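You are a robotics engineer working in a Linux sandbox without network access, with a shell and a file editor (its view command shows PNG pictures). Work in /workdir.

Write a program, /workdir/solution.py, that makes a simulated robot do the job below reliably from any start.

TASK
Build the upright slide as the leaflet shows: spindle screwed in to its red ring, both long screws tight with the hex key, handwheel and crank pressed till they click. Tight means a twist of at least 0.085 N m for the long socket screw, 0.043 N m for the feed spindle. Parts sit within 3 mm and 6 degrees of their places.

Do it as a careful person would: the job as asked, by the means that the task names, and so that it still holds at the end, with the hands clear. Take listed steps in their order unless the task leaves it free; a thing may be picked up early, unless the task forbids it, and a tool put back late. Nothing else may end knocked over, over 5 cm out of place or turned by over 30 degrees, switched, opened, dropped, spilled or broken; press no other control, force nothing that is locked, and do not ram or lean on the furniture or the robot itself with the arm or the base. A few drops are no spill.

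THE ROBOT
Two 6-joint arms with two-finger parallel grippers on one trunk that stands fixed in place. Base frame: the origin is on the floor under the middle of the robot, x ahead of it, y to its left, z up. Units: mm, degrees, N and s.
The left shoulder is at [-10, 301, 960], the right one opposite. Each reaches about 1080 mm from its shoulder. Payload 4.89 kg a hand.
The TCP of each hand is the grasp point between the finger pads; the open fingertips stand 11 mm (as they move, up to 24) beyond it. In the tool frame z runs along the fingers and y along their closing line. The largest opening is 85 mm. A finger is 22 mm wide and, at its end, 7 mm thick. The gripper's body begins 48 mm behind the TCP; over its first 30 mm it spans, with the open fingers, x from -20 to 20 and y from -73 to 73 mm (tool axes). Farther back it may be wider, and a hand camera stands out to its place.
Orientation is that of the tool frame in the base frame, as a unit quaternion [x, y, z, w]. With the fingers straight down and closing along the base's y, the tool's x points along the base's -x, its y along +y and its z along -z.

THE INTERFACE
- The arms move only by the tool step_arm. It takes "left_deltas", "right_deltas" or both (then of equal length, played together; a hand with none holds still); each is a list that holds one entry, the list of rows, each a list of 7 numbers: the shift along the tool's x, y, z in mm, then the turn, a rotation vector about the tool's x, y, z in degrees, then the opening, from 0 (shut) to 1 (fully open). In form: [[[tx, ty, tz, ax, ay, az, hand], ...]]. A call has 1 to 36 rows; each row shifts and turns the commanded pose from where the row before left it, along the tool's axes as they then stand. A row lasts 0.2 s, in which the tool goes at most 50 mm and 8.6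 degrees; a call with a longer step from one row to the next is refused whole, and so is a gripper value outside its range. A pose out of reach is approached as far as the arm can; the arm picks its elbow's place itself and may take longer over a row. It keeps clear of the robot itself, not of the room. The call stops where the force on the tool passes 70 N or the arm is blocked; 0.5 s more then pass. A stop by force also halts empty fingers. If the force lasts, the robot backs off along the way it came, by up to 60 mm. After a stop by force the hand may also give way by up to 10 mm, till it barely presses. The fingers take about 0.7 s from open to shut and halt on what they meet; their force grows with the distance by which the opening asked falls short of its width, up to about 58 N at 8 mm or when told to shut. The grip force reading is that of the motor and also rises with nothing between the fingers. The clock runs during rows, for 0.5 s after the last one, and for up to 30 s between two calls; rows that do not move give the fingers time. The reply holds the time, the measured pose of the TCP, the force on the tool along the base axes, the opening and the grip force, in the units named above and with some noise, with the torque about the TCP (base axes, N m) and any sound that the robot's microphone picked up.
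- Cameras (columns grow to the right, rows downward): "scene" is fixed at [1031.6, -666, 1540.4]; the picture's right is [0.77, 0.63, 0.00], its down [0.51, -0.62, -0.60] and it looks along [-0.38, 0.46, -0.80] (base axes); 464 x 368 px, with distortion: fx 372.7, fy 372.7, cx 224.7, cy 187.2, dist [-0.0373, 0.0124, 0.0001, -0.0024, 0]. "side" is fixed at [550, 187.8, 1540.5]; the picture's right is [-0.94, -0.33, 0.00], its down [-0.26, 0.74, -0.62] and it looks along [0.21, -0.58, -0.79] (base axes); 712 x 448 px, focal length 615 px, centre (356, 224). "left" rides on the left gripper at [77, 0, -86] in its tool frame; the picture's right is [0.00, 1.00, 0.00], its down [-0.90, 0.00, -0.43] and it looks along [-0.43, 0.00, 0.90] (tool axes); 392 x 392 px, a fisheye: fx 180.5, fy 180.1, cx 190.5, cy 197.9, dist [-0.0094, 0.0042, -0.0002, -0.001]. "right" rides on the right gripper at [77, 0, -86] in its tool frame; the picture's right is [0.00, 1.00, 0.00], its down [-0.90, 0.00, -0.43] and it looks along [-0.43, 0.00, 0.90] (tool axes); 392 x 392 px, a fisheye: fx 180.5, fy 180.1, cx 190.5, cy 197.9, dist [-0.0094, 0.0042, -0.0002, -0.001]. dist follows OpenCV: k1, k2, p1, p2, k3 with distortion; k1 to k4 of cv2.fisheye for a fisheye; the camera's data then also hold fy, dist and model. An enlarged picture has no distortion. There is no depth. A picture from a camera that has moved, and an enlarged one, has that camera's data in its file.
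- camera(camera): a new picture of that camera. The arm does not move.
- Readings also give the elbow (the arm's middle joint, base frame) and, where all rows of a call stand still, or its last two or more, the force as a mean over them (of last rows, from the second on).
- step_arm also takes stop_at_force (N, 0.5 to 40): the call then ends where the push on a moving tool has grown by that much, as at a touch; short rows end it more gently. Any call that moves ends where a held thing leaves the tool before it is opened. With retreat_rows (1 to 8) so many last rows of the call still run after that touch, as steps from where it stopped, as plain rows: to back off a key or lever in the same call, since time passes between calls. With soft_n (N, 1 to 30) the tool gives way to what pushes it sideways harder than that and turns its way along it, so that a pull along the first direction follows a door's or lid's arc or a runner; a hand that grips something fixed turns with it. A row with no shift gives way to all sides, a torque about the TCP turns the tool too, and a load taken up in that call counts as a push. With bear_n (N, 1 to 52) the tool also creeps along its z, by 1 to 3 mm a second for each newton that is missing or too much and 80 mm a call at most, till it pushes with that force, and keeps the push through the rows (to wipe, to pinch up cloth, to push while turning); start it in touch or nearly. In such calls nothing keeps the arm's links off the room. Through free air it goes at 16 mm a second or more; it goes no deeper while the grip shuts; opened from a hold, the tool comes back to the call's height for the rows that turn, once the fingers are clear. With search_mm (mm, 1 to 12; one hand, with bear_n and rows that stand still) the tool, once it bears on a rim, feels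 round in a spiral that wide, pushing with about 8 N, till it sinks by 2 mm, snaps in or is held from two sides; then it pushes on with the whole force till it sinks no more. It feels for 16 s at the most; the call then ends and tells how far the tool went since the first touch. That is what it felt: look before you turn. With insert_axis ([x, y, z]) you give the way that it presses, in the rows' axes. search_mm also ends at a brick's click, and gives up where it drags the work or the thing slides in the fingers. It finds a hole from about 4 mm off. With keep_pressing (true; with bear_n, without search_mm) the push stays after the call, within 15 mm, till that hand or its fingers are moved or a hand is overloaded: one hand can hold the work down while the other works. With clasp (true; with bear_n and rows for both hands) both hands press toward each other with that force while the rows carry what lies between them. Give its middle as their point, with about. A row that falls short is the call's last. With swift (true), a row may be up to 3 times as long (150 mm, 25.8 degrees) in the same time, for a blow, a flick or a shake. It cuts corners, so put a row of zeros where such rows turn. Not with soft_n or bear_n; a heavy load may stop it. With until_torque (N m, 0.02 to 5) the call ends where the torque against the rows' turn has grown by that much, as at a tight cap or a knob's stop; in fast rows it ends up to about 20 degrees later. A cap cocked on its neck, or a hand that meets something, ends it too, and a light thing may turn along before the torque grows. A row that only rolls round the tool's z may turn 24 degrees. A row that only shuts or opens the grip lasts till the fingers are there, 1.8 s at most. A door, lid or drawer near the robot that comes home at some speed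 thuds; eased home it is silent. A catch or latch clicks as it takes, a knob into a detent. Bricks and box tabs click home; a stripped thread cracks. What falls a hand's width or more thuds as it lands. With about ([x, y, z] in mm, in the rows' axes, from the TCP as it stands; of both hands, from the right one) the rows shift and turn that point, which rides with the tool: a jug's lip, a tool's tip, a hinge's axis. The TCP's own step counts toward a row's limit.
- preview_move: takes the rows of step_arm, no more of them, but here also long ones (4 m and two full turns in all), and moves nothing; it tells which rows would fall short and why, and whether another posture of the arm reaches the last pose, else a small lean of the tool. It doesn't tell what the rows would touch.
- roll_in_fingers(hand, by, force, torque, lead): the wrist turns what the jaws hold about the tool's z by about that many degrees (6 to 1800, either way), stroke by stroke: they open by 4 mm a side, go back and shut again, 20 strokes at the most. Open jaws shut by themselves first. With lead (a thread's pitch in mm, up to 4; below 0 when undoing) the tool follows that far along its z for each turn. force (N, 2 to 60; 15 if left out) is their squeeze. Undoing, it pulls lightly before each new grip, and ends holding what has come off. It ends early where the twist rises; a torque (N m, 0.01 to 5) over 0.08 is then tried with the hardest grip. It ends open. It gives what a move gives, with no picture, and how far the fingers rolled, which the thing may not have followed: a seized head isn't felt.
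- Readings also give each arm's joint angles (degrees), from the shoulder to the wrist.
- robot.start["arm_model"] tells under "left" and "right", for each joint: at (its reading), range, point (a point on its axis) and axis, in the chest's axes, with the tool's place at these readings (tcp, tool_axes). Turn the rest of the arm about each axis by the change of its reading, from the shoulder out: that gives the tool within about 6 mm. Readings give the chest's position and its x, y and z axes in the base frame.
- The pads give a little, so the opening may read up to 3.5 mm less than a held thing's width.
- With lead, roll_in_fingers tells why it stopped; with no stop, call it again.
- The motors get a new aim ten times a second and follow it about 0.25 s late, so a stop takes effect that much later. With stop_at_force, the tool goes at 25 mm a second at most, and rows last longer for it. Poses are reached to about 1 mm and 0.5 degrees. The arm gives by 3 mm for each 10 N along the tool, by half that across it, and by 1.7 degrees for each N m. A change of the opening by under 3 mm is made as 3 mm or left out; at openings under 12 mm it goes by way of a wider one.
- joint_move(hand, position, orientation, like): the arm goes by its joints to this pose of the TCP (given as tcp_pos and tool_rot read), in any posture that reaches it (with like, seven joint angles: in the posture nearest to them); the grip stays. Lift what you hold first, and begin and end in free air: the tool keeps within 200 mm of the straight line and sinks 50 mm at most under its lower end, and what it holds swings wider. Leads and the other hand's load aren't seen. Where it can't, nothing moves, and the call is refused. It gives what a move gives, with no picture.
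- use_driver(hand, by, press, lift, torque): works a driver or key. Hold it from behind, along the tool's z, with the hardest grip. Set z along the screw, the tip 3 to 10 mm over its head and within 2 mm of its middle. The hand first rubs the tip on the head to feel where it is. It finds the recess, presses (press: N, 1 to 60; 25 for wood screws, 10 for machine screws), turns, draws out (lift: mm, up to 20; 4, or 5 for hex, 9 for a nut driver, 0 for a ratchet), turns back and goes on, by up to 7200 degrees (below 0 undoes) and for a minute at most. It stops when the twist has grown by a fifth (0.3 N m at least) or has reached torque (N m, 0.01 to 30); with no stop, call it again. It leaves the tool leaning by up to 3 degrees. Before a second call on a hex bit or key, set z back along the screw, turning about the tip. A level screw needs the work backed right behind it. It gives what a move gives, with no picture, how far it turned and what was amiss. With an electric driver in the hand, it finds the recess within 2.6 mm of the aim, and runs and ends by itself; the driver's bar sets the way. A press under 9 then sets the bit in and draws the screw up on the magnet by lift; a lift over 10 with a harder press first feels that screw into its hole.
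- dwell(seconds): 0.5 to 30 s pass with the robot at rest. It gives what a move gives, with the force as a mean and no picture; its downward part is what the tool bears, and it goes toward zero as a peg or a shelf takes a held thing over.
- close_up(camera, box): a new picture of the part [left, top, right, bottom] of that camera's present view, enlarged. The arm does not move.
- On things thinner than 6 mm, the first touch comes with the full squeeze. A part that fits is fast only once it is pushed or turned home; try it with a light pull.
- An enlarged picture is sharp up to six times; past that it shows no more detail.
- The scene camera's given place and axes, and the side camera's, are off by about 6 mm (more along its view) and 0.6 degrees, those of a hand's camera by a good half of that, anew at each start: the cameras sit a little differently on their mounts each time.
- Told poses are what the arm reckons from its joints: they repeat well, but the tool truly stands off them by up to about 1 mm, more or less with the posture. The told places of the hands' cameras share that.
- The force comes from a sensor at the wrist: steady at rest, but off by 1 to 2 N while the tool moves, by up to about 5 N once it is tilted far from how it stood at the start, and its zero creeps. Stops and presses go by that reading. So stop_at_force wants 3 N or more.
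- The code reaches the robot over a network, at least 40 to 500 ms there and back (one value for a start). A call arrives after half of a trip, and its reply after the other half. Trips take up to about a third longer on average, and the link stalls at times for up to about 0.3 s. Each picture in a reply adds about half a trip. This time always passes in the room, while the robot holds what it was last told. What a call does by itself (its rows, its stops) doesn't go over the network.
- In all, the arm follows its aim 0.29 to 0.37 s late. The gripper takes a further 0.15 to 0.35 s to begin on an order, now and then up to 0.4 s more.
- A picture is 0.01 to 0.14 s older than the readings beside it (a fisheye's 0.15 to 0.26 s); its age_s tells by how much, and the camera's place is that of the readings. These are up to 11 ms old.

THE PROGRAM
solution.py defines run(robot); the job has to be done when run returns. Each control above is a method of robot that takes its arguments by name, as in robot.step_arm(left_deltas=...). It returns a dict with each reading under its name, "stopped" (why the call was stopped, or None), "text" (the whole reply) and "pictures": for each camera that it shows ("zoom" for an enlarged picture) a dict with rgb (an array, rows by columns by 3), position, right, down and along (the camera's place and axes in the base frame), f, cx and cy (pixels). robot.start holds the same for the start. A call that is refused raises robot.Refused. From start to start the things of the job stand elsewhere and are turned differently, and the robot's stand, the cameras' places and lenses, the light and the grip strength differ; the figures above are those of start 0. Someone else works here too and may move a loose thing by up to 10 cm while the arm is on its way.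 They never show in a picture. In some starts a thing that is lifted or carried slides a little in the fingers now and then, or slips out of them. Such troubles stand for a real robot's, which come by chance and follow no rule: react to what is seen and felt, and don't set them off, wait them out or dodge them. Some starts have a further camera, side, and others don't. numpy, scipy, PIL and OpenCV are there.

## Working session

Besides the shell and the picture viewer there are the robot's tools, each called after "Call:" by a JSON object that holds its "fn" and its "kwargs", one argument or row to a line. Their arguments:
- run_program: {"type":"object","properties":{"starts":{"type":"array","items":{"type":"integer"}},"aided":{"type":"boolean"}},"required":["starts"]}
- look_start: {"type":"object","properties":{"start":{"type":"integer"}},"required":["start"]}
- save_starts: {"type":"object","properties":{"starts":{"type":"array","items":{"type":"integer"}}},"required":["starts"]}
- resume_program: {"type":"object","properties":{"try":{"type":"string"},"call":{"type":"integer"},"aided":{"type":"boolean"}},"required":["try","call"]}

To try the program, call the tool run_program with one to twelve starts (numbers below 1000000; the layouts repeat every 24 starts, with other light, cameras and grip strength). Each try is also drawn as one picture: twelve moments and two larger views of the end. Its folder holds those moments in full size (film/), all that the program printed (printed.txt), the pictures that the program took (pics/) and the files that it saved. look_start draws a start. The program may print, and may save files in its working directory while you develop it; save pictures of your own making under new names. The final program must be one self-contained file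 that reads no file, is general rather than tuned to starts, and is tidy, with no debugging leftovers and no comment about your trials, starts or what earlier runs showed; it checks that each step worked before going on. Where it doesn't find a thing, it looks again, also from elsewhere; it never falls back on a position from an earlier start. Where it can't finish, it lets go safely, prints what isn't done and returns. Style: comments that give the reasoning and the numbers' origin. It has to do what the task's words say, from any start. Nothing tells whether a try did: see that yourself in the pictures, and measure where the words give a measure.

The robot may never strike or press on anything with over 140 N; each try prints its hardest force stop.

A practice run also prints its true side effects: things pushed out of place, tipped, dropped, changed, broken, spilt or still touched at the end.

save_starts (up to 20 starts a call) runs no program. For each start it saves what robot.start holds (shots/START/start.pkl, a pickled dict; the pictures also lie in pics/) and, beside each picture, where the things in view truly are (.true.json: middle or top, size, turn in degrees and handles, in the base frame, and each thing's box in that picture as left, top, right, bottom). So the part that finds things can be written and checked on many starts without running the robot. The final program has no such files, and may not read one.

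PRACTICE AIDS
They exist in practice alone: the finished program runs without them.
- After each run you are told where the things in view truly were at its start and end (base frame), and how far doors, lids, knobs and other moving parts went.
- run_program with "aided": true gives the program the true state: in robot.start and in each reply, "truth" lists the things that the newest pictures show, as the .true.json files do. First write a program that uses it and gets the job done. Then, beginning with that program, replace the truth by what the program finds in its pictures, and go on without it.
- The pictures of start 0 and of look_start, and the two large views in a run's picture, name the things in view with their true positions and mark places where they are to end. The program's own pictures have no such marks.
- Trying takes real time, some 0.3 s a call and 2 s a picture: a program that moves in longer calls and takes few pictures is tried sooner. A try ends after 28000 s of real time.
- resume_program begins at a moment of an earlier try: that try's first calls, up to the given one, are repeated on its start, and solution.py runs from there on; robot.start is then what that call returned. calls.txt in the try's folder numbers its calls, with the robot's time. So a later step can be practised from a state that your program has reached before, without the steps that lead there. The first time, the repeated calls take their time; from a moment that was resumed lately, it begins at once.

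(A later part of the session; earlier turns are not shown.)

```bash
cd /workdir; sed -n 401,803p p6_job.py
```

```text
    def let_go(self, place):
        hand = self.hand
        part, hand.held = hand.held, None
        hand.pause()  # a part that is let go while it still rocks may jump
        hand.set_fingers(min(hand.width + 2 * RELEASE_GAP + 1, FULL_OPENING))
        part.pose = place
        hand.back_off()

    def set_down(self, places):
        """Puts the held part on the mat, at the first of the places that has room for the hand."""
        hand = self.hand
        place = next((place for place in places if best_placing(
            hand, hand.held, hand.hold, hand.width, [place], HOVER) is not None), None)
        if place is None:
            raise Setback(f"no room to put the {hand.held.name} down")
        hand.travel(shift(18 * Z) @ place @ inverse(hand.hold))
        hand.measure_hold()
        hand.settle(shift(10 * Z) @ place @ inverse(hand.hold), within=1)
        if not hand.lower(20, force=6, step=1.6):
            raise Setback("the mat was not felt")
        self.let_go(place)

    def stand(self, part, options):
        """Stands a part in a hole: the first of the options (hole, spins) that the hand can manage."""
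        hand = self.hand
        for hole, spins in options:
            places = [lean @ hole.pose @ turn(Z, spin) for lean in (np.eye(4), self.tipping(hole)) for spin in spins]
            lift = hole.depth + 12
            if hand.held is not part:
                if part.hole and not any(self.plans(part, places, lift)):
                    continue
                self.fetch(part, places, lift)
            place = best_placing(hand, part, hand.hold, hand.width, places, lift)
            if place is not None:
                mouth = Thing(hole.mouth, hole.pose @ shift(hole.depth * Z))
                place = self.aim([mouth], place @ inverse(hand.hold)) @ place
                self.origin = place, hole  # if it slips now, that is where it is likely to land
                self.lower_onto(place, hole.depth)
                part.hole = hole
                return self.let_go(place)
        raise Setback(f"no hole to stand the {part.name} in")

    def return_key(self):
        """Puts the key back as it stood at first, unless it is there."""
        key, home = self.key, self.bench.holes["key"][0]
        if key.hole is not home or length(rotation_between(key.pose, home.pose)) > 20:
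            self.stand(key, [(home, [0])])

    def shed(self):
        """Lays the held part on the mat by feel, from a height at which it clears all else."""
        hand, part = self.hand, self.hand.held
        places = self.free_places(part)
        if not places:
            raise Setback(f"no room to put the {part.name} down")
        spot = max((place[:3, 3] for place in places), key=lambda spot: self.bench.room(spot, [part]))
        hand.rise(self.bench.height + 300 - hand.pose[2, 3], stop_at_force=10)
        hand.travel(tool_pose(spot * [1, 1, 0] + hand.pose[2, 3] * Z, heading(spot - hand.shoulder)))
        hand.lower(hand.pose[2, 3] - self.bench.height, force=5)
        self.let_go(part.pose)
        self.lose(part)

    def put_away(self):
        """Frees the hand of what it holds."""
        part = self.hand.held
        if part is None:
            return
        if self.hand.is_askew:
            self.shed()
        elif part is self.key:
            self.return_key()
        elif part.name in RACK_HOLES:
            self.stand(part, [(hole, EVERY_SPIN) for hole in self.bench.free_holes(part.name)])
        else:
            self.set_down(self.free_places(part))


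# ---------------------------------------------------------------------------------------- job

# Where a part goes on the foot: its x, the height of its underside when home and when it first
# meets its seat, the faces to aim by with their x and height, and the ways it may be turned.
Seat = namedtuple("Seat", "kind x home entry marks spins", defaults=[EVERY_SPIN])
COLUMN_TOPS = [(COLUMN_TOP, x, 112) for x in BOTH_COLUMNS]
COLUMN_SEATS = [Seat("column", x, 12, 22, [(FOOT_HOLE, x, 22)]) for x in BOTH_COLUMNS]
RING_SEATS = [Seat("buffer ring", x, 22, 112, [(COLUMN_TOP, x, 112)]) for x in BOTH_COLUMNS]
TABLE_SEAT = Seat("table", 0, 30, 112, COLUMN_TOPS, [0])
SPINDLE_SEAT = Seat("spindle", 0, 70, 72, [(NUT_MOUTH, 0, 72)])
THRUST_SEAT = Seat("thrust ring", 0, 104.5, 146, COLUMN_TOPS)
PLATE_SEAT = Seat("head plate", 0, 108, 146, COLUMN_TOPS, [0, 180])
SCREW_SEATS = [Seat("screw", x, 12, 124, [(PLATE_HOLE, x, 124)]) for x in BOTH_COLUMNS]
COLLAR_SEAT = Seat("collar", 0, 124, 146, [(SPINDLE_TOP, 0, 146)])
WHEEL_SEAT = Seat("handwheel", 0, 138.2, 146, [(COLLAR_TOP, 0, 136)], [0])
CRANK_SEAT = Seat("crank", CRANK_OFFSET, 146, 153, [(CRANK_HOLE, CRANK_OFFSET, 153)])
FINISHED_SLIDE = Shape().solid((-58, 58), (-38, 38), (0, 22)).solid((-44, 44), (-32, 32), (0, 160))
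RING_FALL = 24  # the palm would meet the column's top 18 mm before a buffer ring is down
# Threads: the way down to the stop, the pitch, and a twist of about twice what counts as tight.
SPINDLE_TRAVEL, SPINDLE_PITCH, SPINDLE_TWIST = 9.0, 1.5, 0.1
SCREW_TRAVEL, SCREW_PITCH, SCREW_TWIST, SOCKET_DEPTH = 6.0, 1.0, 0.15, 4.0
STROKE_START, STROKE = 160, 300  # five flats of the hexagon, so the key fits again where it began
PRESS_FORCES = (25, 38, 50)  # push fits take up to 45 N
ATTEMPTS = 6


class Job(Handler):
    """The steps of the leaflet."""

    def has_room(self):
        """Whether the hand can fit the table, lift the screws in and turn the key where the foot stands."""
        hand, pose = self.hand, self.foot.pose
        obstacles = hand.obstacles(ignore=[self.foot])

        def is_clear(x, z, yaws, room):
            tools = (pose @ tool_pose((x, 0, z), yaw) for yaw in yaws)
            return (hand.clearance(tool, obstacles, 68, None, room, ARM_MARGIN + 8) >= room for tool in tools)

        yaws = heading(pose[:3, 3] - hand.shoulder) - heading(pose[:3, 0]) + np.arange(-150, 151, 60)
        return (all(all(is_clear(x, 230, yaws, 15)) and sum(is_clear(x, 310, yaws, 15)) > 3 for x in BOTH_COLUMNS)
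                and any(is_clear(0, 73, (0, 180), 5)))

    def has_spare_room(self):
        """Whether the foot has room even if it is set down a little off its place."""
        return all(suppose(self.foot, self.has_room, pose=shift(3 * way) @ self.foot.pose) for way in (X, -X, Y, -Y))

    def ready_foot(self):
        self.put_away()
        self.return_key()
        for _ in range(4):
            self.inspect(self.foot)
            if self.has_room():
                # The foot is labelled on both sides, so the slots may as well face the robot.
                if self.foot.pose[:3, 1] @ (self.foot.position - self.hand.shoulder) < 0:
                    self.foot.pose = self.foot.pose @ turn(Z, 180)
                self.built = [self.foot]
                return
            self.relocate(self.foot, self.has_spare_room)
        raise Setback("no room round the foot")

    def lay_out(self):
        """Brings round the parts that the arm could not get at past the finished slide."""
        def is_open(part):
            return suppose(self.foot, lambda: any(self.any_grasps(part)), shape=FINISHED_SLIDE)

        self.put_away()
        for part in itertools.filterfalse(is_open, self.loose()):
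            self.inspect(part)
            self.move(part, functools.partial(is_open, part))

    def bring(self, seat, fall=0):
        """Fetches a part and holds it on its seat, or `fall` above; returns it and its place."""
        hand, entry = self.hand, seat.entry - seat.home - fall

        def places():
            return [self.foot.pose @ upright([seat.x, 0, seat.home + fall], spin) for spin in seat.spins]

        # Where trying again has not helped, a new grasp may.
        if hand.held is None or hand.held.name != seat.kind or self.tries in (2, 4):
            self.put_away()
            self.return_key()
            self.fetch(next(part for part in self.named(seat.kind) if part not in self.built), places(), entry + 12)
        part, like = hand.held, self.placing(places(), entry + 12) @ inverse(hand.hold)
        self.track_foot(like)
        marks = [Thing(shape, self.foot.pose @ shift([x, 0, z])) for shape, x, z in seat.marks]
        place = self.aim(marks, like) @ self.placing(places(), entry + 12)
        home = shift(-fall * Z) @ place
        try:
            self.lower_onto(place, entry, is_rest=not fall)
        except Dropped:
            part.pose = home
            if not self.is_seated(part):
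                raise
        self.built.append(part)
        return part, home

    def fit(self, seat, fall=0):
        """Fits a part; one that could not be felt home is looked at afterward."""
        part, home = self.bring(seat, fall)
        if self.hand.held:
            self.let_go(home)
        if fall and not self.is_seated(part):
            self.built.remove(part)
            raise Dropped(part)

    def is_seated(self, part):
        """Whether a picture of the slide shows the part where it should be."""
        picture = self.look_at_foot()
        if part.name == "buffer ring":  # half hidden by its column, but unmistakably red
            return picture.likeness(COLOURS[part.name], around(carry(part.pose, 8 * Z), 20)).max() > 0.4
        return match(picture.behind(self.built), part, flat_play(part.position, 1)).quality > 0.75

    def screw_in_spindle(self):
        """Rolls the spindle in by hand until its red ring stops it, and feels that it is down."""
        hand, spindle = self.hand, self.built[-1]
        if hand.held is spindle and length(carry(hand.hold, [0 * Z, 70 * Z])[:, :2]).max() > 1.5:
            self.let_go(spindle.pose)  # the wrist has to roll about the spindle's own axis
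        if hand.held is not spindle:
            self.track_foot()
            self.close_round(spindle)
        hand.held = None
        for _ in range(5):
            stopped = hand.call("roll_in_fingers", hand=hand.name, by=1800, force=20,
                                torque=SPINDLE_TWIST, lead=SPINDLE_PITCH)
            if stopped:
                break
        hand.opening = hand.width
        hand.back_off()
        spindle.pose = self.foot.pose @ shift((SPINDLE_SEAT.home - SPINDLE_TRAVEL) * Z)
        proud = hand.touch(carry(spindle.pose, spindle.shape.high * Z))
        hand.rise(15)
        if not stopped or "twist" not in stopped or proud > HEIGHT_SLACK:
            spindle.pose = shift(max(proud, 0) * Z) @ spindle.pose
            raise Setback("the spindle is not down to its ring")

    def close_round(self, part):
        """Puts the open fingers round a fitted part."""
        hand = self.hand
        grasp = next(grasps(hand, part, [0], GRIPS[part.name].ways), None)
        if grasp is None:
            raise Setback(f"no room for the fingers round the {part.name}")
        hand.travel(shift(HOVER * Z) @ grasp.pose)
        hand.set_fingers(grasp.opening)
        hand.settle(shift(HOVER * Z) @ grasp.pose)
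        if hand.lower(HOVER, force=6, step=2.5):
            hand.rise(HOVER)
            raise Setback(f"the fingers met something above the {part.name}")

    def tighten(self, seat):
        """Brings the key over a screw and drives it down."""
        hand, key = self.hand, self.key
        spot = carry(self.foot.pose, seat.x * X)
        screw = min(self.named("screw"), key=lambda screw: length(screw.position - spot))

        def head():
            return carry(screw.pose, screw.shape.high * Z)

        if hand.held is not key:
            self.put_away()
            self.fetch(key, [upright(head(), spin) for spin in EVERY_SPIN], 18)
        self.track_foot()
        like = self.stroke_start(head())
        screw.pose = self.aim([Thing(SCREW_HEAD, shift(head()))], like) @ screw.pose
        self.check_hold()  # here, since the black tip would not show against the black plate
        if length(hand.hold[:2, 2]) > np.radians(3):
            self.put_away()
            raise Setback("the key has turned in the fingers")
        hand.travel(shift(18 * Z) @ self.stroke_start(head()))
        hand.measure_hold(is_at_seat=True)
        try:
            self.drive(screw, self.foot.position[2] + seat.home - SCREW_TRAVEL)
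        except Dropped:
            pose = moved_to(key.pose, head() - SOCKET_DEPTH * Z)
            self.origin = pose, Hole(pose, SOCKET_DEPTH, SCREW_HEAD)  # it may well stand in the socket
            raise

    def stroke_start(self, tip):
        """The tool's pose with the key's tip at this point and the wrist wound back for a stroke."""
        hand = self.hand
        pose = tool_pose(tip, heading(tip - hand.shoulder))
        for _ in range(3):
            pose = shift(tip - carry(pose, hand.hold[:3, 3])) @ pose
            posture = hand.posture(pose)
            if posture is None:
                raise Setback("the screw is out of reach")
            pose = pose @ turn(Z, posture[0] - STROKE_START)
        return shift(tip - carry(pose, hand.hold[:3, 3])) @ pose

    def drive(self, screw, bottom):
        """Turns a screw stroke by stroke until the twist rises with the screw at height `bottom`.

        The socket's countersink centres a tip that comes within 1 mm.  There the key takes the
        screw along by friction, and drops in as soon as their flats line up.  A stroke in which
        the key does not sink has missed the countersink, and the next is tried a little aside.
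        """
        hand, key = self.hand, self.hand.held
        aim = tip = carry(screw.pose, screw.shape.high * Z)
        nudges = iter(NUDGES[1:])
        for _ in range(24):
            hand.settle(self.stroke_start(tip + 4 * Z), hand.hold[:3, 3], within=0.5)
            hand.lower(18, force=4, step=1.5, soft_n=1.5)
            start, idle = key.position, hand.reading("torque")[2]
            stopped = hand.roll(STROKE, about=hand.hold[:3, 3].tolist(), bear_n=6, soft_n=2,
                                until_torque=0.7 * SCREW_TWIST)
            sunk = start[2] - key.position[2]
            is_tight = stopped and self.pull_tight(bottom + screw.shape.high[2], idle)
            if is_tight or sunk > 0.45:
                left = (screw.position[2] - bottom) * (not is_tight) - STROKE / 360 * SCREW_PITCH
                screw.pose = shift((bottom + max(left, 0) - screw.position[2]) * Z) @ screw.pose
            top = max(screw.position[2] + screw.shape.high[2], key.position[2] + SOCKET_DEPTH)
            self.draw_key(top)
            if is_tight:
                return
            nudge = 0 * X if sunk > 0.45 else next(nudges, None)
            if nudge is None:
                break
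            tip = (start if sunk > 0.45 else aim + 1.7 * nudge) * [1, 1, 0] + top * Z
            hand.roll(hand.side * hand.reading("joint angles")[-1] - STROKE_START)
        raise Setback("the screw does not come tight")

    def pull_tight(self, top, idle):
        """After a stroke has been stopped: whether the screw's head is down at `top` and bears the twist."""
        hand = self.hand
        hand.measure_hold(is_at_seat=True)
        is_tight = False
        if hand.held.position[2] + SOCKET_DEPTH - top < HEIGHT_SLACK:
            # A stop slackens the twist, so it is built up again and read at rest.
            for _ in range(5):
                hand.roll(6, rest=3)
                is_tight = hand.reading("torque")[2] - idle > SCREW_TWIST
                if is_tight:
                    break
        hand.roll(-5)  # under twist the key might bind in the socket and lift the slide
        return is_tight

    def draw_key(self, top):
        """Lifts the key's tip clear of a screw's head, however far the key slides in the fingers."""
        hand = self.hand
        for _ in range(4):
            lacking = top + 4 - hand.held.position[2]
            if lacking < 1.5:
                return
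            # The push has wound the arm up by 3 mm, which the lift has to make good as well.
            hand.play([[0, 0, -(lacking + 3) / 2, 0, 0, 0]] * 2)
            hand.measure_hold(is_at_seat=True)

    def press(self):
        """Presses the part last fitted with shut fingertips, harder and harder until it clicks."""
        hand, part = self.hand, self.built[-1]
        hand.touch(carry(part.pose, part.shape.high * Z))
        hand.sounds.clear()
        for force in PRESS_FORCES:
            hand.play([np.zeros(6)] * 10, bear_n=force)
            if hand.sounds:
                break
        hand.back_off()
        if not hand.sounds:
            raise Setback(f"the {part.name} did not click")
        part.pose = shift(-1.2 * Z) @ part.pose

    def clear_hands(self):
        self.put_away()
        self.return_key()
        self.hand.travel(self.hand.raised(self.hand.pose, self.bench.height + 300))

    def give_up(self):
        """Puts down what is held, if need be right below the hand, and takes the hand away."""
        hand = self.hand
        self.lost.clear()
        if hand is None or self.attempt(self.clear_hands):
            return
        with contextlib.suppress(Setback):
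            if hand.held is not None:
                hand.lower(hand.pose[2, 3] - self.bench.height, force=6)
                self.let_go(hand.held.pose)
            hand.rise(100, stop_at_force=10)

    def steps(self):
        do = functools.partial
        return [("finding the bench", self.find_bench),
                ("setting out the foot", self.ready_foot),
                ("laying the parts out", self.lay_out),
                *[("fitting a column", do(self.fit, seat)) for seat in COLUMN_SEATS],
                *[("fitting a buffer ring", do(self.fit, seat, RING_FALL)) for seat in RING_SEATS],
                ("fitting the table", do(self.fit, TABLE_SEAT)),
                ("starting the spindle", do(self.bring, SPINDLE_SEAT)),
                ("screwing the spindle in", self.screw_in_spindle),
                ("fitting the thrust ring", do(self.fit, THRUST_SEAT)),
                ("fitting the head plate", do(self.fit, PLATE_SEAT)),
                *[("putting a screw in", do(self.fit, seat)) for seat in SCREW_SEATS],
                *[("tightening a screw", do(self.tighten, seat)) for seat in SCREW_SEATS],
                ("putting the key back", self.return_key),
                ("fitting the collar", do(self.fit, COLLAR_SEAT)),
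                ("fitting the handwheel", do(self.fit, WHEEL_SEAT)),
                ("pressing the handwheel home", self.press),
                ("fitting the crank", do(self.fit, CRANK_SEAT)),
                ("pressing the crank home", self.press),
                ("clearing the hands", self.clear_hands)]

    def attempt(self, step):
        """Tries a step until it works; False if it never does."""
        for self.tries in range(ATTEMPTS):
            try:
                if self.hand and self.hand.is_askew:
                    self.put_away()
                if self.lost:
                    self.survey()
                step()
                return True
            except Setback as trouble:
                print(f"  setback: {trouble}")
                self.setbacks += 1
                if isinstance(trouble, Dropped):
                    # It is looked for where it came from first, and then all over the mat.
                    trouble.part.pose, trouble.part.hole = self.origin
        return False


def run(robot):
    job = Job(robot)
    steps = job.steps()
    for number, (name, step) in enumerate(steps):
        if not job.attempt(step):
            job.give_up()
            print("Not done:", "; ".join(name for name, _ in steps[number:]))
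            return
    print("The upright slide is built.")
```

```bash
cd /workdir; cat p5_grasp.py p3_bench.py
```

```text
# ----------------------------------------------------------------------------------- grasps

# The spot of a part that the pads hold, how far below it the fingertips reach, and the ways to
# close on it as (direction, width); no direction means any diameter.  Only the first way is
# used for fitting.  The spots are high enough for the fingers to clear what is already built.
Grip = namedtuple("Grip", "spot bite ways")
GRIPS = {
    "foot": Grip((0, 0, 11), 9, [(Y, 76)]),
    "column": Grip((0, 0, 90), 9, [(None, 14)]),
    "buffer ring": Grip((0, 0, 4), 4, [(None, 24)]),
    "table": Grip((0, -4, 28), 8, [(Y, 34), (X, 76)]),
    "spindle": Grip((0, 0, 69), 7, [(None, 10)]),
    "thrust ring": Grip((0, 0, 4), 4, [(None, 20)]),
    "head plate": Grip((0, 0, 8), 6, [(Y, 32), (X, 76)]),
    "screw": Grip((0, 0, 121), 7, [(None, 10)]),
    "key": Grip((0, 0, 98), 12, [(X, 68), (Y, 16)]),  # lengthwise, the handle hides no shaft
    "collar": Grip((0, 0, 6), 4, [(None, 26)]),
    "handwheel": Grip((0, 0, 10), 7, [(None, 54)]),
    "crank": Grip((0, 0, 28), 7, [(None, 13), (Z, 36)]),
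}
PAD_HALF_WIDTH = 11
HOVER = 25  # the last stretch down to a part is guarded
LEAST_GAP = 2.0  # places are known to about 1 mm
RELEASE_GAP = 4  # on each side, on letting go
Grasp = namedtuple("Grasp", "pose width opening hold")
EVERY_SPIN = range(0, 360, 15)


def grasp_pose(part, width, yaw, lean, floor):
    """The tool's pose for a grasp whose fingertips stay above `floor`."""
    grip, tip = GRIPS[part.name], tip_reach(width)
    spot, axes = carry(part.pose, grip.spot), tool_pose((0, 0, 0), yaw, lean)[:3, :3]
    closing = axes[:, 1] if part.pose[2, 2] < 0.9 else 0 * Y
    spot += closing * (closing @ (part.middle - spot))
    slope = axes[2, 0]
    # Leaning pads reach down only with one corner, so that is the one to put beside the spot.
    position = spot - axes @ [-np.clip(14 * slope, -7, 7), 0, tip - 3]
    corner = axes @ [-PAD_HALF_WIDTH * np.sign(slope), 0, tip]
    position[2] = max(floor, spot[2] - grip.bite) - corner[2]
    # What leans in its rack is taken at that lean, so that it comes to lie along the fingers.
    askew = np.cross(Z, part.pose[:3, 2]) * (part.pose[2, 2] > 0.9)
    return turn(askew, np.degrees(1), spot) @ tool_pose(position, yaw, lean)


def closing_yaws(part, direction):
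    """The hand's yaws at which level pads lie flat on the part."""
    axis = part.pose[:3, 2]
    if direction is None:
        return range(0, 360, 10) if abs(axis[2]) > 0.9 else (heading(axis), heading(-axis))
    normal = part.pose[:3, :3] @ direction
    return (heading(normal) + 90, heading(normal) - 90) if abs(normal[2]) < 0.2 else ()


def grasps(hand, part, leans, ways, margin=ARM_MARGIN):
    """The grasps that the arm reaches and that have room, roomiest first for each lean in turn."""
    obstacles = hand.obstacles(ignore=[part, hand.bench.fixtures[0]])
    with_bench = hand.obstacles(ignore=[part])
    for lean, floor in itertools.product(leans, (1.2, 4)):
        options = []
        for direction, width in ways:
            for yaw in closing_yaws(part, direction):
                pose = grasp_pose(part, width, yaw, lean, hand.bench.height + floor)
                hover = shift(HOVER * Z) @ pose
                if not (hand.posture(pose) and hand.posture(hover)):
                    continue
                for slack in (14, 7):
                    opening = min(width + slack, FULL_OPENING)
                    gap = min(hand.clearance(at, obstacles, opening, None, 10, margin) for at in (pose, hover))
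                    if gap >= LEAST_GAP and hand.clearance(pose, with_bench, opening, None, 1, margin) > 0:
                        cost = (length(rotation_between(hand.pose, pose)) / 90 - gap - slack / 3
                                + 2 * (not sees_from_above(hand, pose, part.middle)))
                        options.append((cost, Grasp(pose, width, opening, inverse(pose) @ part.pose)))
                        break
        yield from (grasp for _, grasp in sorted(options, key=lambda option: option[0]))


def sees_from_above(hand, pose, point):
    """Whether the arm can hold its camera straight over a point with the hand turned like this."""
    return hand.posture(moved_to(pose, point + 160 * Z - pose[:3, :3] @ hand.mount[:3, 3])) is not None


def best_placing(hand, part, hold, width, places, lift):
    """Of these poses for a held part, the one that leaves the hand the most room; None if none does."""
    obstacles, best, best_cost = hand.obstacles(ignore=[part]), None, np.inf
    for place in places:
        pose = place @ inverse(hold)
        posture = hand.posture(pose)
        if posture and pose[2, 2] < -0.17 and hand.posture(shift(lift * Z) @ pose):
            # The fingertips may come as close to the bench as they were in picking the part up.
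            gap = hand.clearance(shift(Z) @ pose, obstacles, min(width + 2 * RELEASE_GAP, FULL_OPENING), enough=8)
            cost = (abs(posture[0]) / 90 - gap + 100 * length(place[2, :2]) * (place[2, 2] > 0.9)
                    + 2 * (not sees_from_above(hand, pose, place[:3, 3] + 20 * Z)))
            if gap >= 1.2 and cost < best_cost:
                best, best_cost = place, cost
    return best


# ------------------------------------------------------------------------------------ bench

# Colours as Picture.colours gives them: the mean and the spread seen across pictures.
MAT = ((0, 0, 0), (0.1, 0.1, 0.8))
WOOD = ((-0.8, 0.14, -0.4), (0.25, 0.15, 0.5))
WHITE = ((-0.38, -0.14, 0.7), (0.12, 0.1, 0.5))
BLACK = ((-0.39, -0.13, -1.0), (0.14, 0.12, 0.5))
STEEL = ((-0.33, -0.12, 0.3), (0.15, 0.12, 0.9))
COLOURS = {
    "foot": ((-0.13, -0.34, -0.1), (0.1, 0.1, 0.5)),
    "buffer ring": ((-1.7, -0.2, -1.0), (0.5, 0.2, 0.6)),
    "thrust ring": ((-0.52, 0.39, 0.25), (0.15, 0.18, 0.6)),
    "head plate": ((-0.36, -0.2, -0.5), (0.12, 0.1, 0.35)),
    "key": ((-0.14, -0.55, -0.3), (0.15, 0.2, 0.6)),
    "table": WHITE, "collar": WHITE, "handwheel": WHITE,
    "crank": BLACK, "screw": BLACK, "column": STEEL, "spindle": STEEL,
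}

# The bench's frame lies on the mat under the first column, with x along the racks, away from
# the robot.  The racks are bolted down, so once they are found, so are the bench's edges and
# all else that is fixed to it.  The sizes were measured in the hand camera's pictures.
NOMINAL_BENCH_HEIGHT = 740.0
RACKS = (Shape().box((-18, 108), (-17, 17), (0, 36)).box((-18, 108), (51, 85), (0, 36))
         .holes([0, 45], 104, 3.2, 4.1).holes([0, 45], 104, 6.5).holes([0, 45], 103.5, 7))  # and both columns
WOODWORK = (Shape().solid((-18, 108), (-17, 17), (0, 36)).solid((-18, 108), (51, 85), (0, 36))
            .solid((-22, 152), (163, 197), (0, 22)).solid((197, 231), (213, 247), (0, 32))
            .solid((153, 187), (10, 40), (0, 12)))
RACK_HOLES = {"column": [(0, 0), (45, 0)], "spindle": [(90, 0)], "screw": [(-3, 68), (33, 68)], "key": [(91, 68)]}
RACK_MOUTHS = {"column": face(7.6), "spindle": face(5.6), "screw": face(3.6), "key": face(3.5)}
RACK_FLOOR, RACK_DEPTH = 4.0, 32.0  # the holes end this far above the mat and are this deep
LOOSE_PARTS = ("foot", "table", "handwheel", "head plate", "collar", "crank", "thrust ring",
               "buffer ring", "buffer ring")
MAT_LOW, MAT_HIGH = np.array([-85, -590]), np.array([280, 160])  # the part of it that is free
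FIXTURES = (
    (Shape().solid((-85, 600), (-590, 690), (-40, 0)), np.eye(4)),  # bench top
    (WOODWORK, np.eye(4)),
    (Shape().solid((-30, 120), (-10, 10), (0, 6)).solid((-30, 120), (58, 78), (0, 6))
     .solid((-34, 164), (170, 190), (0, 6)).solid((160, 180), (-3, 53), (0, 6))
     .solid((204, 224), (200, 260), (0, 6)), np.eye(4)),  # bolted tabs
    (Shape().solid((-15, 145), (172, 188), (0, 75)).solid((198, 230), (214, 246), (0, 150))
     .solid((-85, 280), (245, 690), (0, 60)), np.eye(4)),  # the other kit and its screwdriver
    (Shape().solid((0, 200), (-480, 690), (0, 340)), shift(287 * X) @ turn(Y, 27)),  # leaflets
    (Shape().solid((-600, 600), (-700, -585), (-700, 900)), np.eye(4)),  # wall
    (Shape().solid((-1100, -186), (-700, -480), (-700, 900)), np.eye(4)),  # door frame
)


# The pose of a part that stands in it, how deep it is, and the face to aim by.
Hole = namedtuple("Hole", "pose depth mouth")


def rack_guesses(pictures):
    """Frames at which wood on green, summed over the pictures, is laid out like the racks."""
    grid = level_grid([700, 0, NOMINAL_BENCH_HEIGHT + 25], 900, 5)
    evidence = np.mean([picture.likeness(WOOD, grid) - picture.likeness(MAT, grid)
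                        for picture in pictures], 0)
    rest = shift([-100, -110, 0])
    found = footprints(evidence, grid, WOODWORK, rest, range(-90, 91, 3), 3)
    return [(score, shift(-25 * Z) @ pose) for score, pose in found]


class Bench:
    """What is known to stand on the bench."""

    def __init__(self):
        self.frame = None
        self.fixtures, self.parts, self.holes = [], [], {}
        self.unsurveyed = True

    def set_frame(self, frame):
        self.frame = frame
        self.fixtures = [Thing(shape, frame @ pose) for shape, pose in FIXTURES]
        # The key's handle lies across its rack.
        self.holes = {kind: [Hole(frame @ upright([x, y, RACK_FLOOR], 90), RACK_DEPTH, RACK_MOUTHS[kind])
                             for x, y in spots] for kind, spots in RACK_HOLES.items()}
        self.parts = [Thing(SHAPES[kind], hole.pose, kind, hole)
                      for kind, holes in self.holes.items() for hole in holes]

    @property
    def height(self):
        return self.frame[2, 3]

    @property
    def things(self):
        """Until every loose part has been seen, the tallest of them might lie anywhere."""
        anywhere = Shape().solid(*zip(MAT_LOW, MAT_HIGH), (0, SHAPES["table"].high[2]))
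        return self.known + [Thing(anywhere, self.frame)] * self.unsurveyed

    @property
    def known(self):
        return self.fixtures + self.parts

    def free_holes(self, kind):
        return [hole for hole in self.holes[kind] if all(part.hole is not hole for part in self.parts)]

    def gap(self, thing, pose, enough=40.0):
        """The least distance that a thing at this pose has from the mat's edges and other things."""
        points = carry(pose, thing.shape.surface(12))
        local = carry(inverse(self.frame), points)[:, :2]
        others = [other for other in self.known[1:] if other is not thing]
        return min((local - MAT_LOW).min(), *[other.distance(points, enough).min() for other in others])

    def room(self, spots, ignore=()):
        """How far points on the mat are from its near edges and from all known things, up to 120."""
        points = np.stack([spots * [1, 1, 0] + (self.height + z) * Z for z in (3, 10)])
        gaps = [other.distance(points, 120).min(0) for other in self.known[1:] if other not in ignore]
        return np.min([*gaps, (carry(inverse(self.frame), spots)[..., :2] - MAT_LOW).min(-1)], 0)

    def recognise(self, pictures, kind, ways, instead_of=()):
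        """The likeliest pose in any picture of a part that lies in one of these ways, or None.

        Its colour and footprint propose places, and its edges decide between them.
        """
        shape, proposals = SHAPES[kind], []
        others = [other for other in self.known if other not in instead_of]
        for picture, rest in itertools.product(pictures, ways):
            top = Thing(shape, rest).corners()[:, 2].max()
            ray = picture.ray(np.array(picture.tone.shape[1::-1]) / 2)
            grid = level_grid(picture.eye + ray * (self.height + 0.8 * top - picture.eye[2]) / ray[2], 230, 2)
            evidence = 2 * picture.likeness(COLOURS[kind], grid) - 1
            yaws = [0] if kind in ROUND_PARTS and rest[2, 2] > 0.99 else range(0, 360, 10)
            for score, pose in footprints(evidence, grid, shape, rest, yaws, 4):
                thing = Thing(shape, shift(-0.8 * top * Z) @ pose, kind)
                if (score > 0.2 and self.room(thing.middle, instead_of) > 3
                        and in_sight(thing.middle[None], picture.eye, others).all()):
                    proposals.append((score, picture, thing))
        best, best_score = None, 0.15
        for score, picture, thing in sorted(proposals, key=lambda proposal: -proposal[0])[:5]:
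            found = match_lying(picture.behind(others), thing, 9, 12)
            if found.quality > 0.6 and score * found.quality > best_score:
                best, best_score = found.pose, score * found.quality
        return best


def match_lying(picture, part, reach, yaw):
    """Matches a part that lies on the mat, both ways round if its ends differ."""
    is_upright = part.pose[2, 2] > 0.99
    if is_upright and part.name in ROUND_PARTS:
        return match(picture, part, flat_play(part.middle, reach))
    twins = [Thing(part.shape, turn(Z, 180, part.middle) @ part.pose)] * (part.name == "table" or not is_upright)
    return max((match(picture, thing, flat_play(part.middle, reach, yaw)) for thing in (part, *twins)),
               key=lambda found: found.quality)


def match_held(picture, part, spot, may_have_turned):
    """Matches a part that the pads hold at a spot: as it was grasped, slid down, or anyhow.

    The pads leave it a shift along them and a turn about the closing line.  From the camera, a
    slide down looks much like a shift across, so the plainest account that fits is taken.
    """
    (x, y, z), spot = picture.tool[:3, :3].T, carry(part.pose, spot)
    slight = [Play(x, 1.5, spot), Play(y, 1)] * may_have_turned
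    if may_have_turned and (part.name not in ROUND_PARTS or part.pose[:3, 2] @ z > -0.9):
        slight.insert(0, Play(z, 1.5, spot))
    lean = [Play(y, 4, spot), Play(x, 1.2)] * may_have_turned
    accounts = [(0, lean + [Play(z, 0.6)]), (0.03, lean + [Play(-Z, 20)])]
    accounts += [(0.1, [Play(y, 15, spot), Play(x, 8), Play(z, 15)])] * may_have_turned
    results = []
    for doubt, plays in accounts:
        found = match(picture, part, slight + plays)
        strain = ((found.amounts / [play.span for play in slight + plays]) ** 2).sum()
        results.append((found.quality - doubt - 0.02 * strain, found))
    return max(results, key=lambda result: result[0])[1]
```

```bash
cd /workdir; cat p2_vision.py; cat ed.py mockall.sh; cat mock.py
```

```text
# ----------------------------------------------------------------------------------- vision

def camera_pose(data):
    pose = np.eye(4)
    pose[:3] = np.array([data["right"], data["down"], data["along"], data["position"]], float).T
    return pose


def project(lens, pose, points):
    """Pixels of points, for a camera with these lens data at this pose."""
    local = carry(inverse(pose), points)
    off_axis = length(local[..., :2]) + 1e-9
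    if lens.get("model") == "fisheye":
        radius = np.arctan2(off_axis, local[..., 2])
    else:
        radius = np.minimum(off_axis / np.maximum(local[..., 2], 1e-6), 20)
    k1, k2 = lens.get("dist", (0, 0))[:2]
    scale = radius * (1 + k1 * radius ** 2 + k2 * radius ** 4) / off_axis
    focal = np.array([lens["f"], lens.get("fy", lens["f"])])
    return local[..., :2] * scale[..., None] * focal + [lens["cx"], lens["cy"]]


def sample(image, pixels):
    """The image at an array of pixels; zero outside it."""
    flat = pixels.reshape(-1, 2).astype(np.float32)
    rows = np.resize(flat, (-(-len(flat) // 1024), 1024, 2))  # OpenCV limits a map's sides
    values = cv2.remap(image, rows, None, cv2.INTER_LINEAR)
    return values.reshape(-1, *image.shape[2:])[:len(flat)].reshape(pixels.shape[:-1] + image.shape[2:])


def smooth(image, sigma):
    return cv2.GaussianBlur(image, (0, 0), sigma)


def edge_map(tone, blur):
    """Edge direction as a doubled angle, about 1 long on any clear edge, light or dark.

    Doubling makes an edge count the same whichever side is brighter, as shiny parts need.
    """
    soft = smooth(tone, blur)
    dx, dy = (cv2.Sobel(soft, cv2.CV_32F, *order, scale=1 / 8) for order in ((1, 0), (0, 1)))
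    energy = (dx * dx + dy * dy).sum(-1)
    grain = 3 * np.median(energy) + (0.012 / blur) ** 2
    doubled = np.dstack([(dx * dx - dy * dy).sum(-1), 2 * (dx * dy).sum(-1)])
    return doubled / (0.5 * energy + smooth(energy, 1.5 * blur) + grain)[..., None]


class Picture:
    """A picture with its camera's pose and the things that may block the view."""

    def __init__(self, data, pose=None, tool=None, blockers=()):
        self.lens, self.tool, self.blockers = data, tool, list(blockers)
        self.pose = camera_pose(data) if pose is None else pose
        # On a log scale, black parts show their edges as well as bright ones do.
        self.tone = np.log(np.asarray(data["rgb"], np.float32) + 8)
        self.edge_maps = {}

    @property
    def eye(self):
        return self.pose[:3, 3]

    def project(self, points):
        return project(self.lens, self.pose, points)

    def behind(self, things):
        """The same picture with more things that may block the view."""
        picture = copy.copy(self)
        picture.blockers = self.blockers + list(things)
        return picture

    def ray(self, pixels):
        """The directions of pixels of an enlarged picture."""
        across = (pixels - [self.lens["cx"], self.lens["cy"]]) / self.lens["f"]
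        return across @ self.pose[:3, :2].T + self.pose[:3, 2]

    def holds(self, pixels, margin=3):
        return ((pixels > margin) & (pixels < np.array(self.tone.shape[1::-1]) - 1 - margin)).all(-1)

    def colours(self):
        """Log ratios green/red and green/blue and log brightness, all relative to the green mat.

        Set against the mat, they depend neither on the light nor on the camera's colour cast.
        """
        colours = smooth(self.tone, 0.8) @ np.float32([[-1, 0, 0], [1, 1, 1], [0, -1, 0]])
        mat = (colours[..., 0] > 0.27) & (colours[..., 1] > 0.04)
        return colours - (np.median(colours[mat], 0) if mat.any() else np.float32([0.4, 0.2, 4.3]))

    def unblocked(self):
        """1 where an enlarged picture shows the room and 0 where it shows the hand and its load."""
        size = np.array(self.tone.shape[1::-1])
        pixels = (np.stack(np.meshgrid(range(50), range(50)), -1) + 0.5) * size / 50
        points = self.eye + self.ray(pixels)[..., None, :] * np.arange(40, 240, 6)[:, None]
        hidden = np.zeros((50, 50), bool)
        for thing in self.blockers:
            hidden |= (thing.distance(points, within=4) < 3).any(-1)
        return cv2.resize(np.float32(~hidden), size)

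    def likeness(self, colour, points):
        """How nearly each point shows this colour, from 0 to 1; 0 where it can't be seen."""
        mean, spread = np.float32(colour)
        image = np.exp(-(((self.colours - mean) / spread) ** 2).sum(-1) / 2)
        return sample(np.minimum(1.5 * image, 1) * self.unblocked, self.project(points))

    def edge_strength(self, pixels, normals, blur):
        """How well the picture shows an edge with this normal at each pixel, up to about 1."""
        if blur not in self.edge_maps:
            self.edge_maps[blur] = edge_map(self.tone, blur)
        nx, ny = normals[..., 0], normals[..., 1]
        doubled = sample(self.edge_maps[blur], pixels)
        return doubled[..., 0] * (nx * nx - ny * ny) + doubled[..., 1] * 2 * nx * ny


# One way in which a thing may be off: a shift along the axis or, with a pivot, a turn about it.
Play = namedtuple("Play", "axis span pivot", defaults=[None])
Match = namedtuple("Match", "pose quality amounts")


def displaced(pose, plays, amounts):
    for play, amount in zip(plays, amounts):
        step = shift(play.axis * amount) if play.pivot is None else turn(play.axis, amount, play.pivot)
        pose = step @ pose
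    return pose


def flat_play(middle, reach, yaw=0.0):
    """The plays of a thing that rests on a level face; turns come first, so the pivot holds."""
    return [Play(Z, yaw, np.array(middle))] * (yaw > 0) + [Play(X, reach), Play(Y, reach)]


class Outline:
    """The edges of a thing that a picture should show, and how they move with its plays."""

    def __init__(self, picture, itself, plays, amounts):
        self.picture, self.start, self.plays = picture, itself.pose, plays
        shape, here = itself.shape, displaced(itself.pose, plays, amounts)
        spacing = length(shape.high - shape.low) / 90
        points, tangents = shape.edges(carry(inverse(here), picture.eye), spacing)
        world = carry(here, points)
        rays = world - picture.eye
        end_on = length(np.cross(tangents @ here[:3, :3].T, rays)) < 0.2 * length(rays)
        keep = picture.holds(picture.project(world)) & ~end_on
        if keep.any():
            others = [thing for thing in picture.blockers if thing is not itself]
            keep[keep] = in_sight(world[keep], picture.eye, [Thing(shape, here), *others])
        self.points, self.tangents = points[keep], tangents[keep]

    def at(self, amounts):
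        """Pixels, their normals, and the pixels' motion per unit of each play."""
        def pixels(points, change=0):
            return self.picture.project(carry(displaced(self.start, self.plays, amounts + change), points))
        base = pixels(self.points)
        along = pixels(self.points + 0.1 * self.tangents) - base
        normals = along[:, ::-1] * [1, -1] / (length(along)[:, None] + 1e-9)
        motion = [(pixels(self.points, 0.1 * unit) - base) / 0.1 for unit in np.eye(len(amounts))]
        return base, normals, np.stack(motion, -1)


def match(picture, thing, plays):
    """Moves a thing within its plays until its edges lie on the picture's.

    A grid search on blurred edges proposes places, least squares refines each, and the one with
    the greatest share of its edges in the picture wins: that share is the quality.
    """
    spans, nothing = np.array([play.span for play in plays], float), np.zeros(len(plays))
    outline = Outline(picture, thing, plays, nothing)
    if len(outline.points) < 20:
        return Match(thing.pose, 0.0, nothing)
    pixels, normals, motion = outline.at(nothing)
    reach = spans * np.sqrt((motion ** 2).sum(1).mean(0))
    for blur in (1.5, 2.2, 3.3, 5, 7.5):
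        counts = 2 * np.round(reach / (1.3 * blur)).astype(int) + 1
        if counts.prod() < 12000:
            break
    axes = [np.linspace(-span, span, n) if n > 1 else [0.0] for span, n in zip(spans, counts)]
    grid = np.stack(np.meshgrid(*axes, indexing="ij"), -1)
    few = np.random.default_rng(0).permutation(len(pixels))[:160]
    trial = pixels[few] + np.tensordot(grid, motion[few], ([-1], [-1]))
    score = picture.edge_strength(trial, normals[few], blur).mean(-1)
    peaks = score == ndimage.maximum_filter(score, 3)
    results = []
    for amounts in grid[peaks][np.argsort(-score[peaks])[:4]]:
        outline = Outline(picture, thing, plays, amounts)
        if len(outline.points) >= 20:
            results.append(refine(outline, amounts, spans, blur))
    return max(results, key=lambda result: result.quality, default=Match(thing.pose, 0.0, nothing))


def refine(outline, amounts, spans, first_blur):
    """Pulls each edge point toward the nearest strong edge across it, at ever finer blur."""
    picture = outline.picture
    for blur in [blur for blur in (7.5, 5, 3.3, 2.2, 1.5, 1, 1) if blur <= first_blur]:
        offsets = np.linspace(-2.5, 2.5, 21) * blur
        for _ in range(2):
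            pixels, normals, motion = outline.at(amounts)
            across = pixels[:, None] + normals[:, None] * offsets[:, None]
            strength = picture.edge_strength(across, normals[:, None], blur)
            best = (strength * np.exp(-(offsets / blur) ** 2 / 18)).argmax(1)
            miss, height = offsets[best], np.clip(strength.max(1), 0, 1)
            slope, change = np.einsum("ni,nik->nk", normals, motion), np.zeros(len(amounts))
            for _ in range(4):
                weight = height ** 2 / (1 + ((miss - slope @ change) / (0.7 * blur)) ** 2)
                # Errors of the model are shared by its points, so they count as 20 measurements.
                weight *= 20 / len(weight) / blur ** 2
                prior = np.diag((2 / spans) ** 2)
                change = np.linalg.solve(slope.T * weight @ slope + prior,
                                         slope.T * weight @ miss - prior @ amounts)
            amounts = amounts + change
    pixels, normals, _ = outline.at(amounts)
    near = pixels[:, None] + normals[:, None] * np.array([-0.8, 0, 0.8])[:, None]
    quality = np.clip(picture.edge_strength(near, normals[:, None], 1).max(1) / 0.5, 0, 1).mean()
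    return Match(displaced(outline.start, outline.plays, amounts), float(quality), amounts)


def edge_fit(picture, thing):
    """The mean strength of the picture's edges along a thing's, as it stands."""
    outline = Outline(picture, thing, [Play(X, 1)], np.zeros(1))
    if len(outline.points) == 0:
        return 0.0
    pixels, normals, _ = outline.at(np.zeros(1))
    return picture.edge_strength(pixels, normals, 1.5).mean()


def footprints(evidence, grid, shape, rest, yaws, count):
    """The poses at which a shape's footprint is best filled with evidence and set off from its
    surroundings, each with a score of up to 1.

    `evidence` runs from -1 to 1 over a regular `grid` of points, whose columns follow the base's
    x and whose rows its y.  `rest` sets the shape down on z = 0, about the origin.
    """
    cell = grid[0, 1, 0] - grid[0, 0, 0]
    thing = Thing(shape, rest)
    half = int(length(thing.corners()[:, :2]).max() / cell) + 4
    steps = np.arange(-half, half + 1) * cell
    heights = np.linspace(0, thing.corners()[:, 2].max(), 7)
    gap = thing.distance(np.stack(np.meshgrid(steps, steps, heights), -1), 4 * cell).min(-1)
    inside, around = gap < 0, (gap > cell / 2) & (gap < 3.5 * cell)
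    template = np.float32(inside / inside.sum() - around / around.sum()) / 2
    scores = []
    for yaw in yaws:
        turned = cv2.warpAffine(template, cv2.getRotationMatrix2D((half, half), -yaw, 1), template.shape)
        scores.append(cv2.filter2D(np.float32(evidence), -1, turned, borderType=cv2.BORDER_CONSTANT))
    best, which = np.max(scores, 0), np.argmax(scores, 0)
    peaks = np.argwhere(best == ndimage.maximum_filter(best, half))
    peaks = sorted(map(tuple, peaks), key=lambda peak: -best[peak])[:count]
    return [(best[peak], upright(grid[peak], yaws[which[peak]]) @ rest) for peak in peaks]


def level_grid(middle, reach, cell):
    steps = np.arange(-reach, reach, cell)
    return np.stack(np.meshgrid(steps, steps, [0.0]), -1)[:, :, 0] + middle
def sub(f,a,b,n=1):
    s=open(f).read(); assert s.count(a)>=1,(f,a); open(f,'w').write(s.replace(a,b) if n==0 else s.replace(a,b,n))
def between(f,a,b,new):
    s=open(f).read(); i=s.index(a); j=s.index(b,i+1) if b else len(s); open(f,'w').write(s[:i]+new+s[j:])
#!/bin/bash
cd /workdir; python3 mock.py 0 2 4 6 8 10 12 14 16 18 20 22 > tmp/m1.txt 2>&1 & python3 mock.py 1 3 5 7 9 11 13 15 17 19 21 23 > tmp/m2.txt 2>&1; wait
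cat tmp/m1.txt tmp/m2.txt | sort -n | sed -e 's/>>Not done: \([^;]*\);[^|]*/NOT DONE \1 /' -e 's/>>The upright slide is built./OK/' | python3 -c "
import sys,itertools
for l in sys.stdin: print(' | '.join(k for k,_ in itertools.groupby(l.rstrip().split(' | '))))"
"""runs the whole program on a kinematic stand-in: true places, perfect matches"""
import sys
import dv
from dv import *
from plan_test import names
G=dv.__dict__
class Mock:
    class Refused(Exception): pass
    def __init__(s,n):
        s.start=pickle.load(open(f'shots/{n}/start.pkl','rb')); s.state={k:v for k,v in s.start.items() if k!='pictures'}; s.T={}; s.t=0; s.n=0; s.width=0; s.pics=0
        for h in ('left','right'):
            T=shift(s.start[h+'_tcp_pos']); T[:3,:3]=Rotation.from_quat(s.start[h+'_tool_rot']).as_matrix(); s.T[h]=T
    def reply(s,stopped=None,text=''):
        s.n+=1
        for h,T in s.T.items(): s.state[h+'_tcp_pos']=T[:3,3].tolist(); s.state[h+'_tool_rot']=Rotation.from_matrix(T[:3,:3]).as_quat().tolist()
        return dict(s.state,stopped=stopped,text=text,time=s.t)
    def step_arm(s,**k):
        h='left' if 'left_deltas' in k else 'right'; rows=k[h+'_deltas'][0]; assert 1<=len(rows)<=36
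        for r in rows:
            assert length(r[:3])<=50 and (length(r[3:6])<=8.6 or abs(r[5])<=24 and length(r[:5])==0) and 0<=r[6]<=1,r
            D=shift(r[:3]); D[:3,:3]=Rotation.from_rotvec(r[3:6],degrees=True).as_matrix(); s.T[h]=s.T[h]@D; s.t+=0.2
            if r[6]>0: s.width=0
            s.state[h+'_gripper_width']=max(r[6]*85,s.width)
        s.t+=1
        return s.reply(text='heard: snap' if 'bear_n' in k else '')
    def close_up(s,camera,box):
        C=s.T[camera]@NOMINAL_MOUNT; s.pics+=1
        return dict(s.reply(),pictures={'zoom':dict(rgb=np.zeros((8,8,3),np.uint8),right=C[:3,0],down=C[:3,1],along=C[:3,2],position=C[:3,3],f=500,cx=4,cy=4)})
    def roll_in_fingers(s,hand,**k):
        s.T[hand]=shift(-9*Z)@s.T[hand]; s.width=0; s.state[hand+'_gripper_width']=18; s.t+=140; return s.reply('the twist rose')
    def use_driver(s,hand,**k):
        s.T[hand]=shift(-15*Z)@s.T[hand]@turn(Z,0); s.t+=160; return s.reply('the twist has grown','turned: 2100')
def simulate(n,verbose=False):
    r=Mock(n); out=[]
    G['match']=lambda pic,thing,plays:Match(thing.pose,0.9,np.zeros(len(plays))); G['edge_fit']=lambda p,t:0
    o,ex,ey=rackframe(n); G['rack_guesses']=lambda p:[(1,upright(o,heading(ex)))]
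    Hand.calibrate=lambda s,si,a,height_error:a
    Picture.likeness=lambda s,c,p:np.float32([1])
    todo=[t for t in truth(n) if t['name'] in names]
    def recognise(s,pics,kind,ways,instead_of=()):
        t=next((t for t in todo if names[t['name']]==kind),None)
        if t is None: return s.frame@shift([150,-330,0])@rests(kind)[0]
        todo.remove(t); return upright([*t['centre'][:2],740],t['yaw']+{'crank':-90,'foot':180}.get(kind,0))@G['rests'](kind)[0]
    Bench.recognise=recognise
    def lower(s,distance,force,step=3,**o):
        f=sys._getframe(1); who=f.f_code.co_name
        if who in('touch','set_down'): s.line(shift(-(12 if who=='touch' else 10)*Z)@s.pose,step); return True
        s.line(shift(-distance*Z)@s.pose,step)
        if who=='pick':
            r.width=f.f_locals['grasp'].width; g=f.f_locals['grasp']; lean=round(np.degrees(np.arccos(-g.pose[2,2])))
            if sys._getframe(2).f_code.co_name!='fetch' or lean>20: out.append(f"{sys._getframe(2).f_code.co_name} {f.f_locals['part'].name} {lean}")
        return False
    Hand.lower=lower
    def descend(s,goal):
        s.hand.line(shift((goal[2,3]+9*sys._getframe(1).f_locals['is_rest']-s.hand.held.position[2])*Z)@s.hand.pose,1.6)
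    Job.descend=descend
    def drive(s,screw,bottom):
        h=s.hand; ob=h.obstacles(); p=s.stroke_start(carry(screw.pose,screw.shape.high*Z)-10*Z); h.line(p)
        g=min(h.clearance(p@turn(Z,a),ob,margin=5) for a in range(0,325,20))
        if g<8: out.append(f'drive gap {g:.0f}')
        h.roll(300); h.rise(14); screw.pose=shift(-6*Z)@screw.pose; r.t+=90
    Job.drive=drive
    stand=Handler.stand
    def stood(s,part,options):
        stand(s,part,options)
        if sys._getframe(1).f_code.co_name!='return_key': out.append(f'stand {part.name} {carry(inverse(s.bench.frame),part.position).round()}')
    Job.stand=stood
    look=Hand.look
    def looked(s,point,*a,**k):
        p=look(s,point,*a,**k); tilt=np.degrees(np.arccos((p.eye-point)[2]/length(p.eye-point))); who=sys._getframe(1)
        if tilt>10 and who.f_code.co_name in('aim','inspect'): out.append(f"{who.f_code.co_name}:{getattr(who.f_locals.get('part') or s.held,'name','')}@{tilt:.0f}")
        return p
    Hand.look=looked
    G['print']=lambda *a:out.append('>>'+' '.join(map(str,a)))
    t0=time.time()
    try: run(r)
    finally: Hand.look=look
    print(n,*out,f'{r.n} calls {r.pics} pics {r.t:.0f}s cpu {time.time()-t0:.0f}',sep=' | ',flush=True)
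if __name__=='__main__':
    for n in (map(int,sys.argv[1:]) if sys.argv[1:] else range(24)): simulate(n)
```

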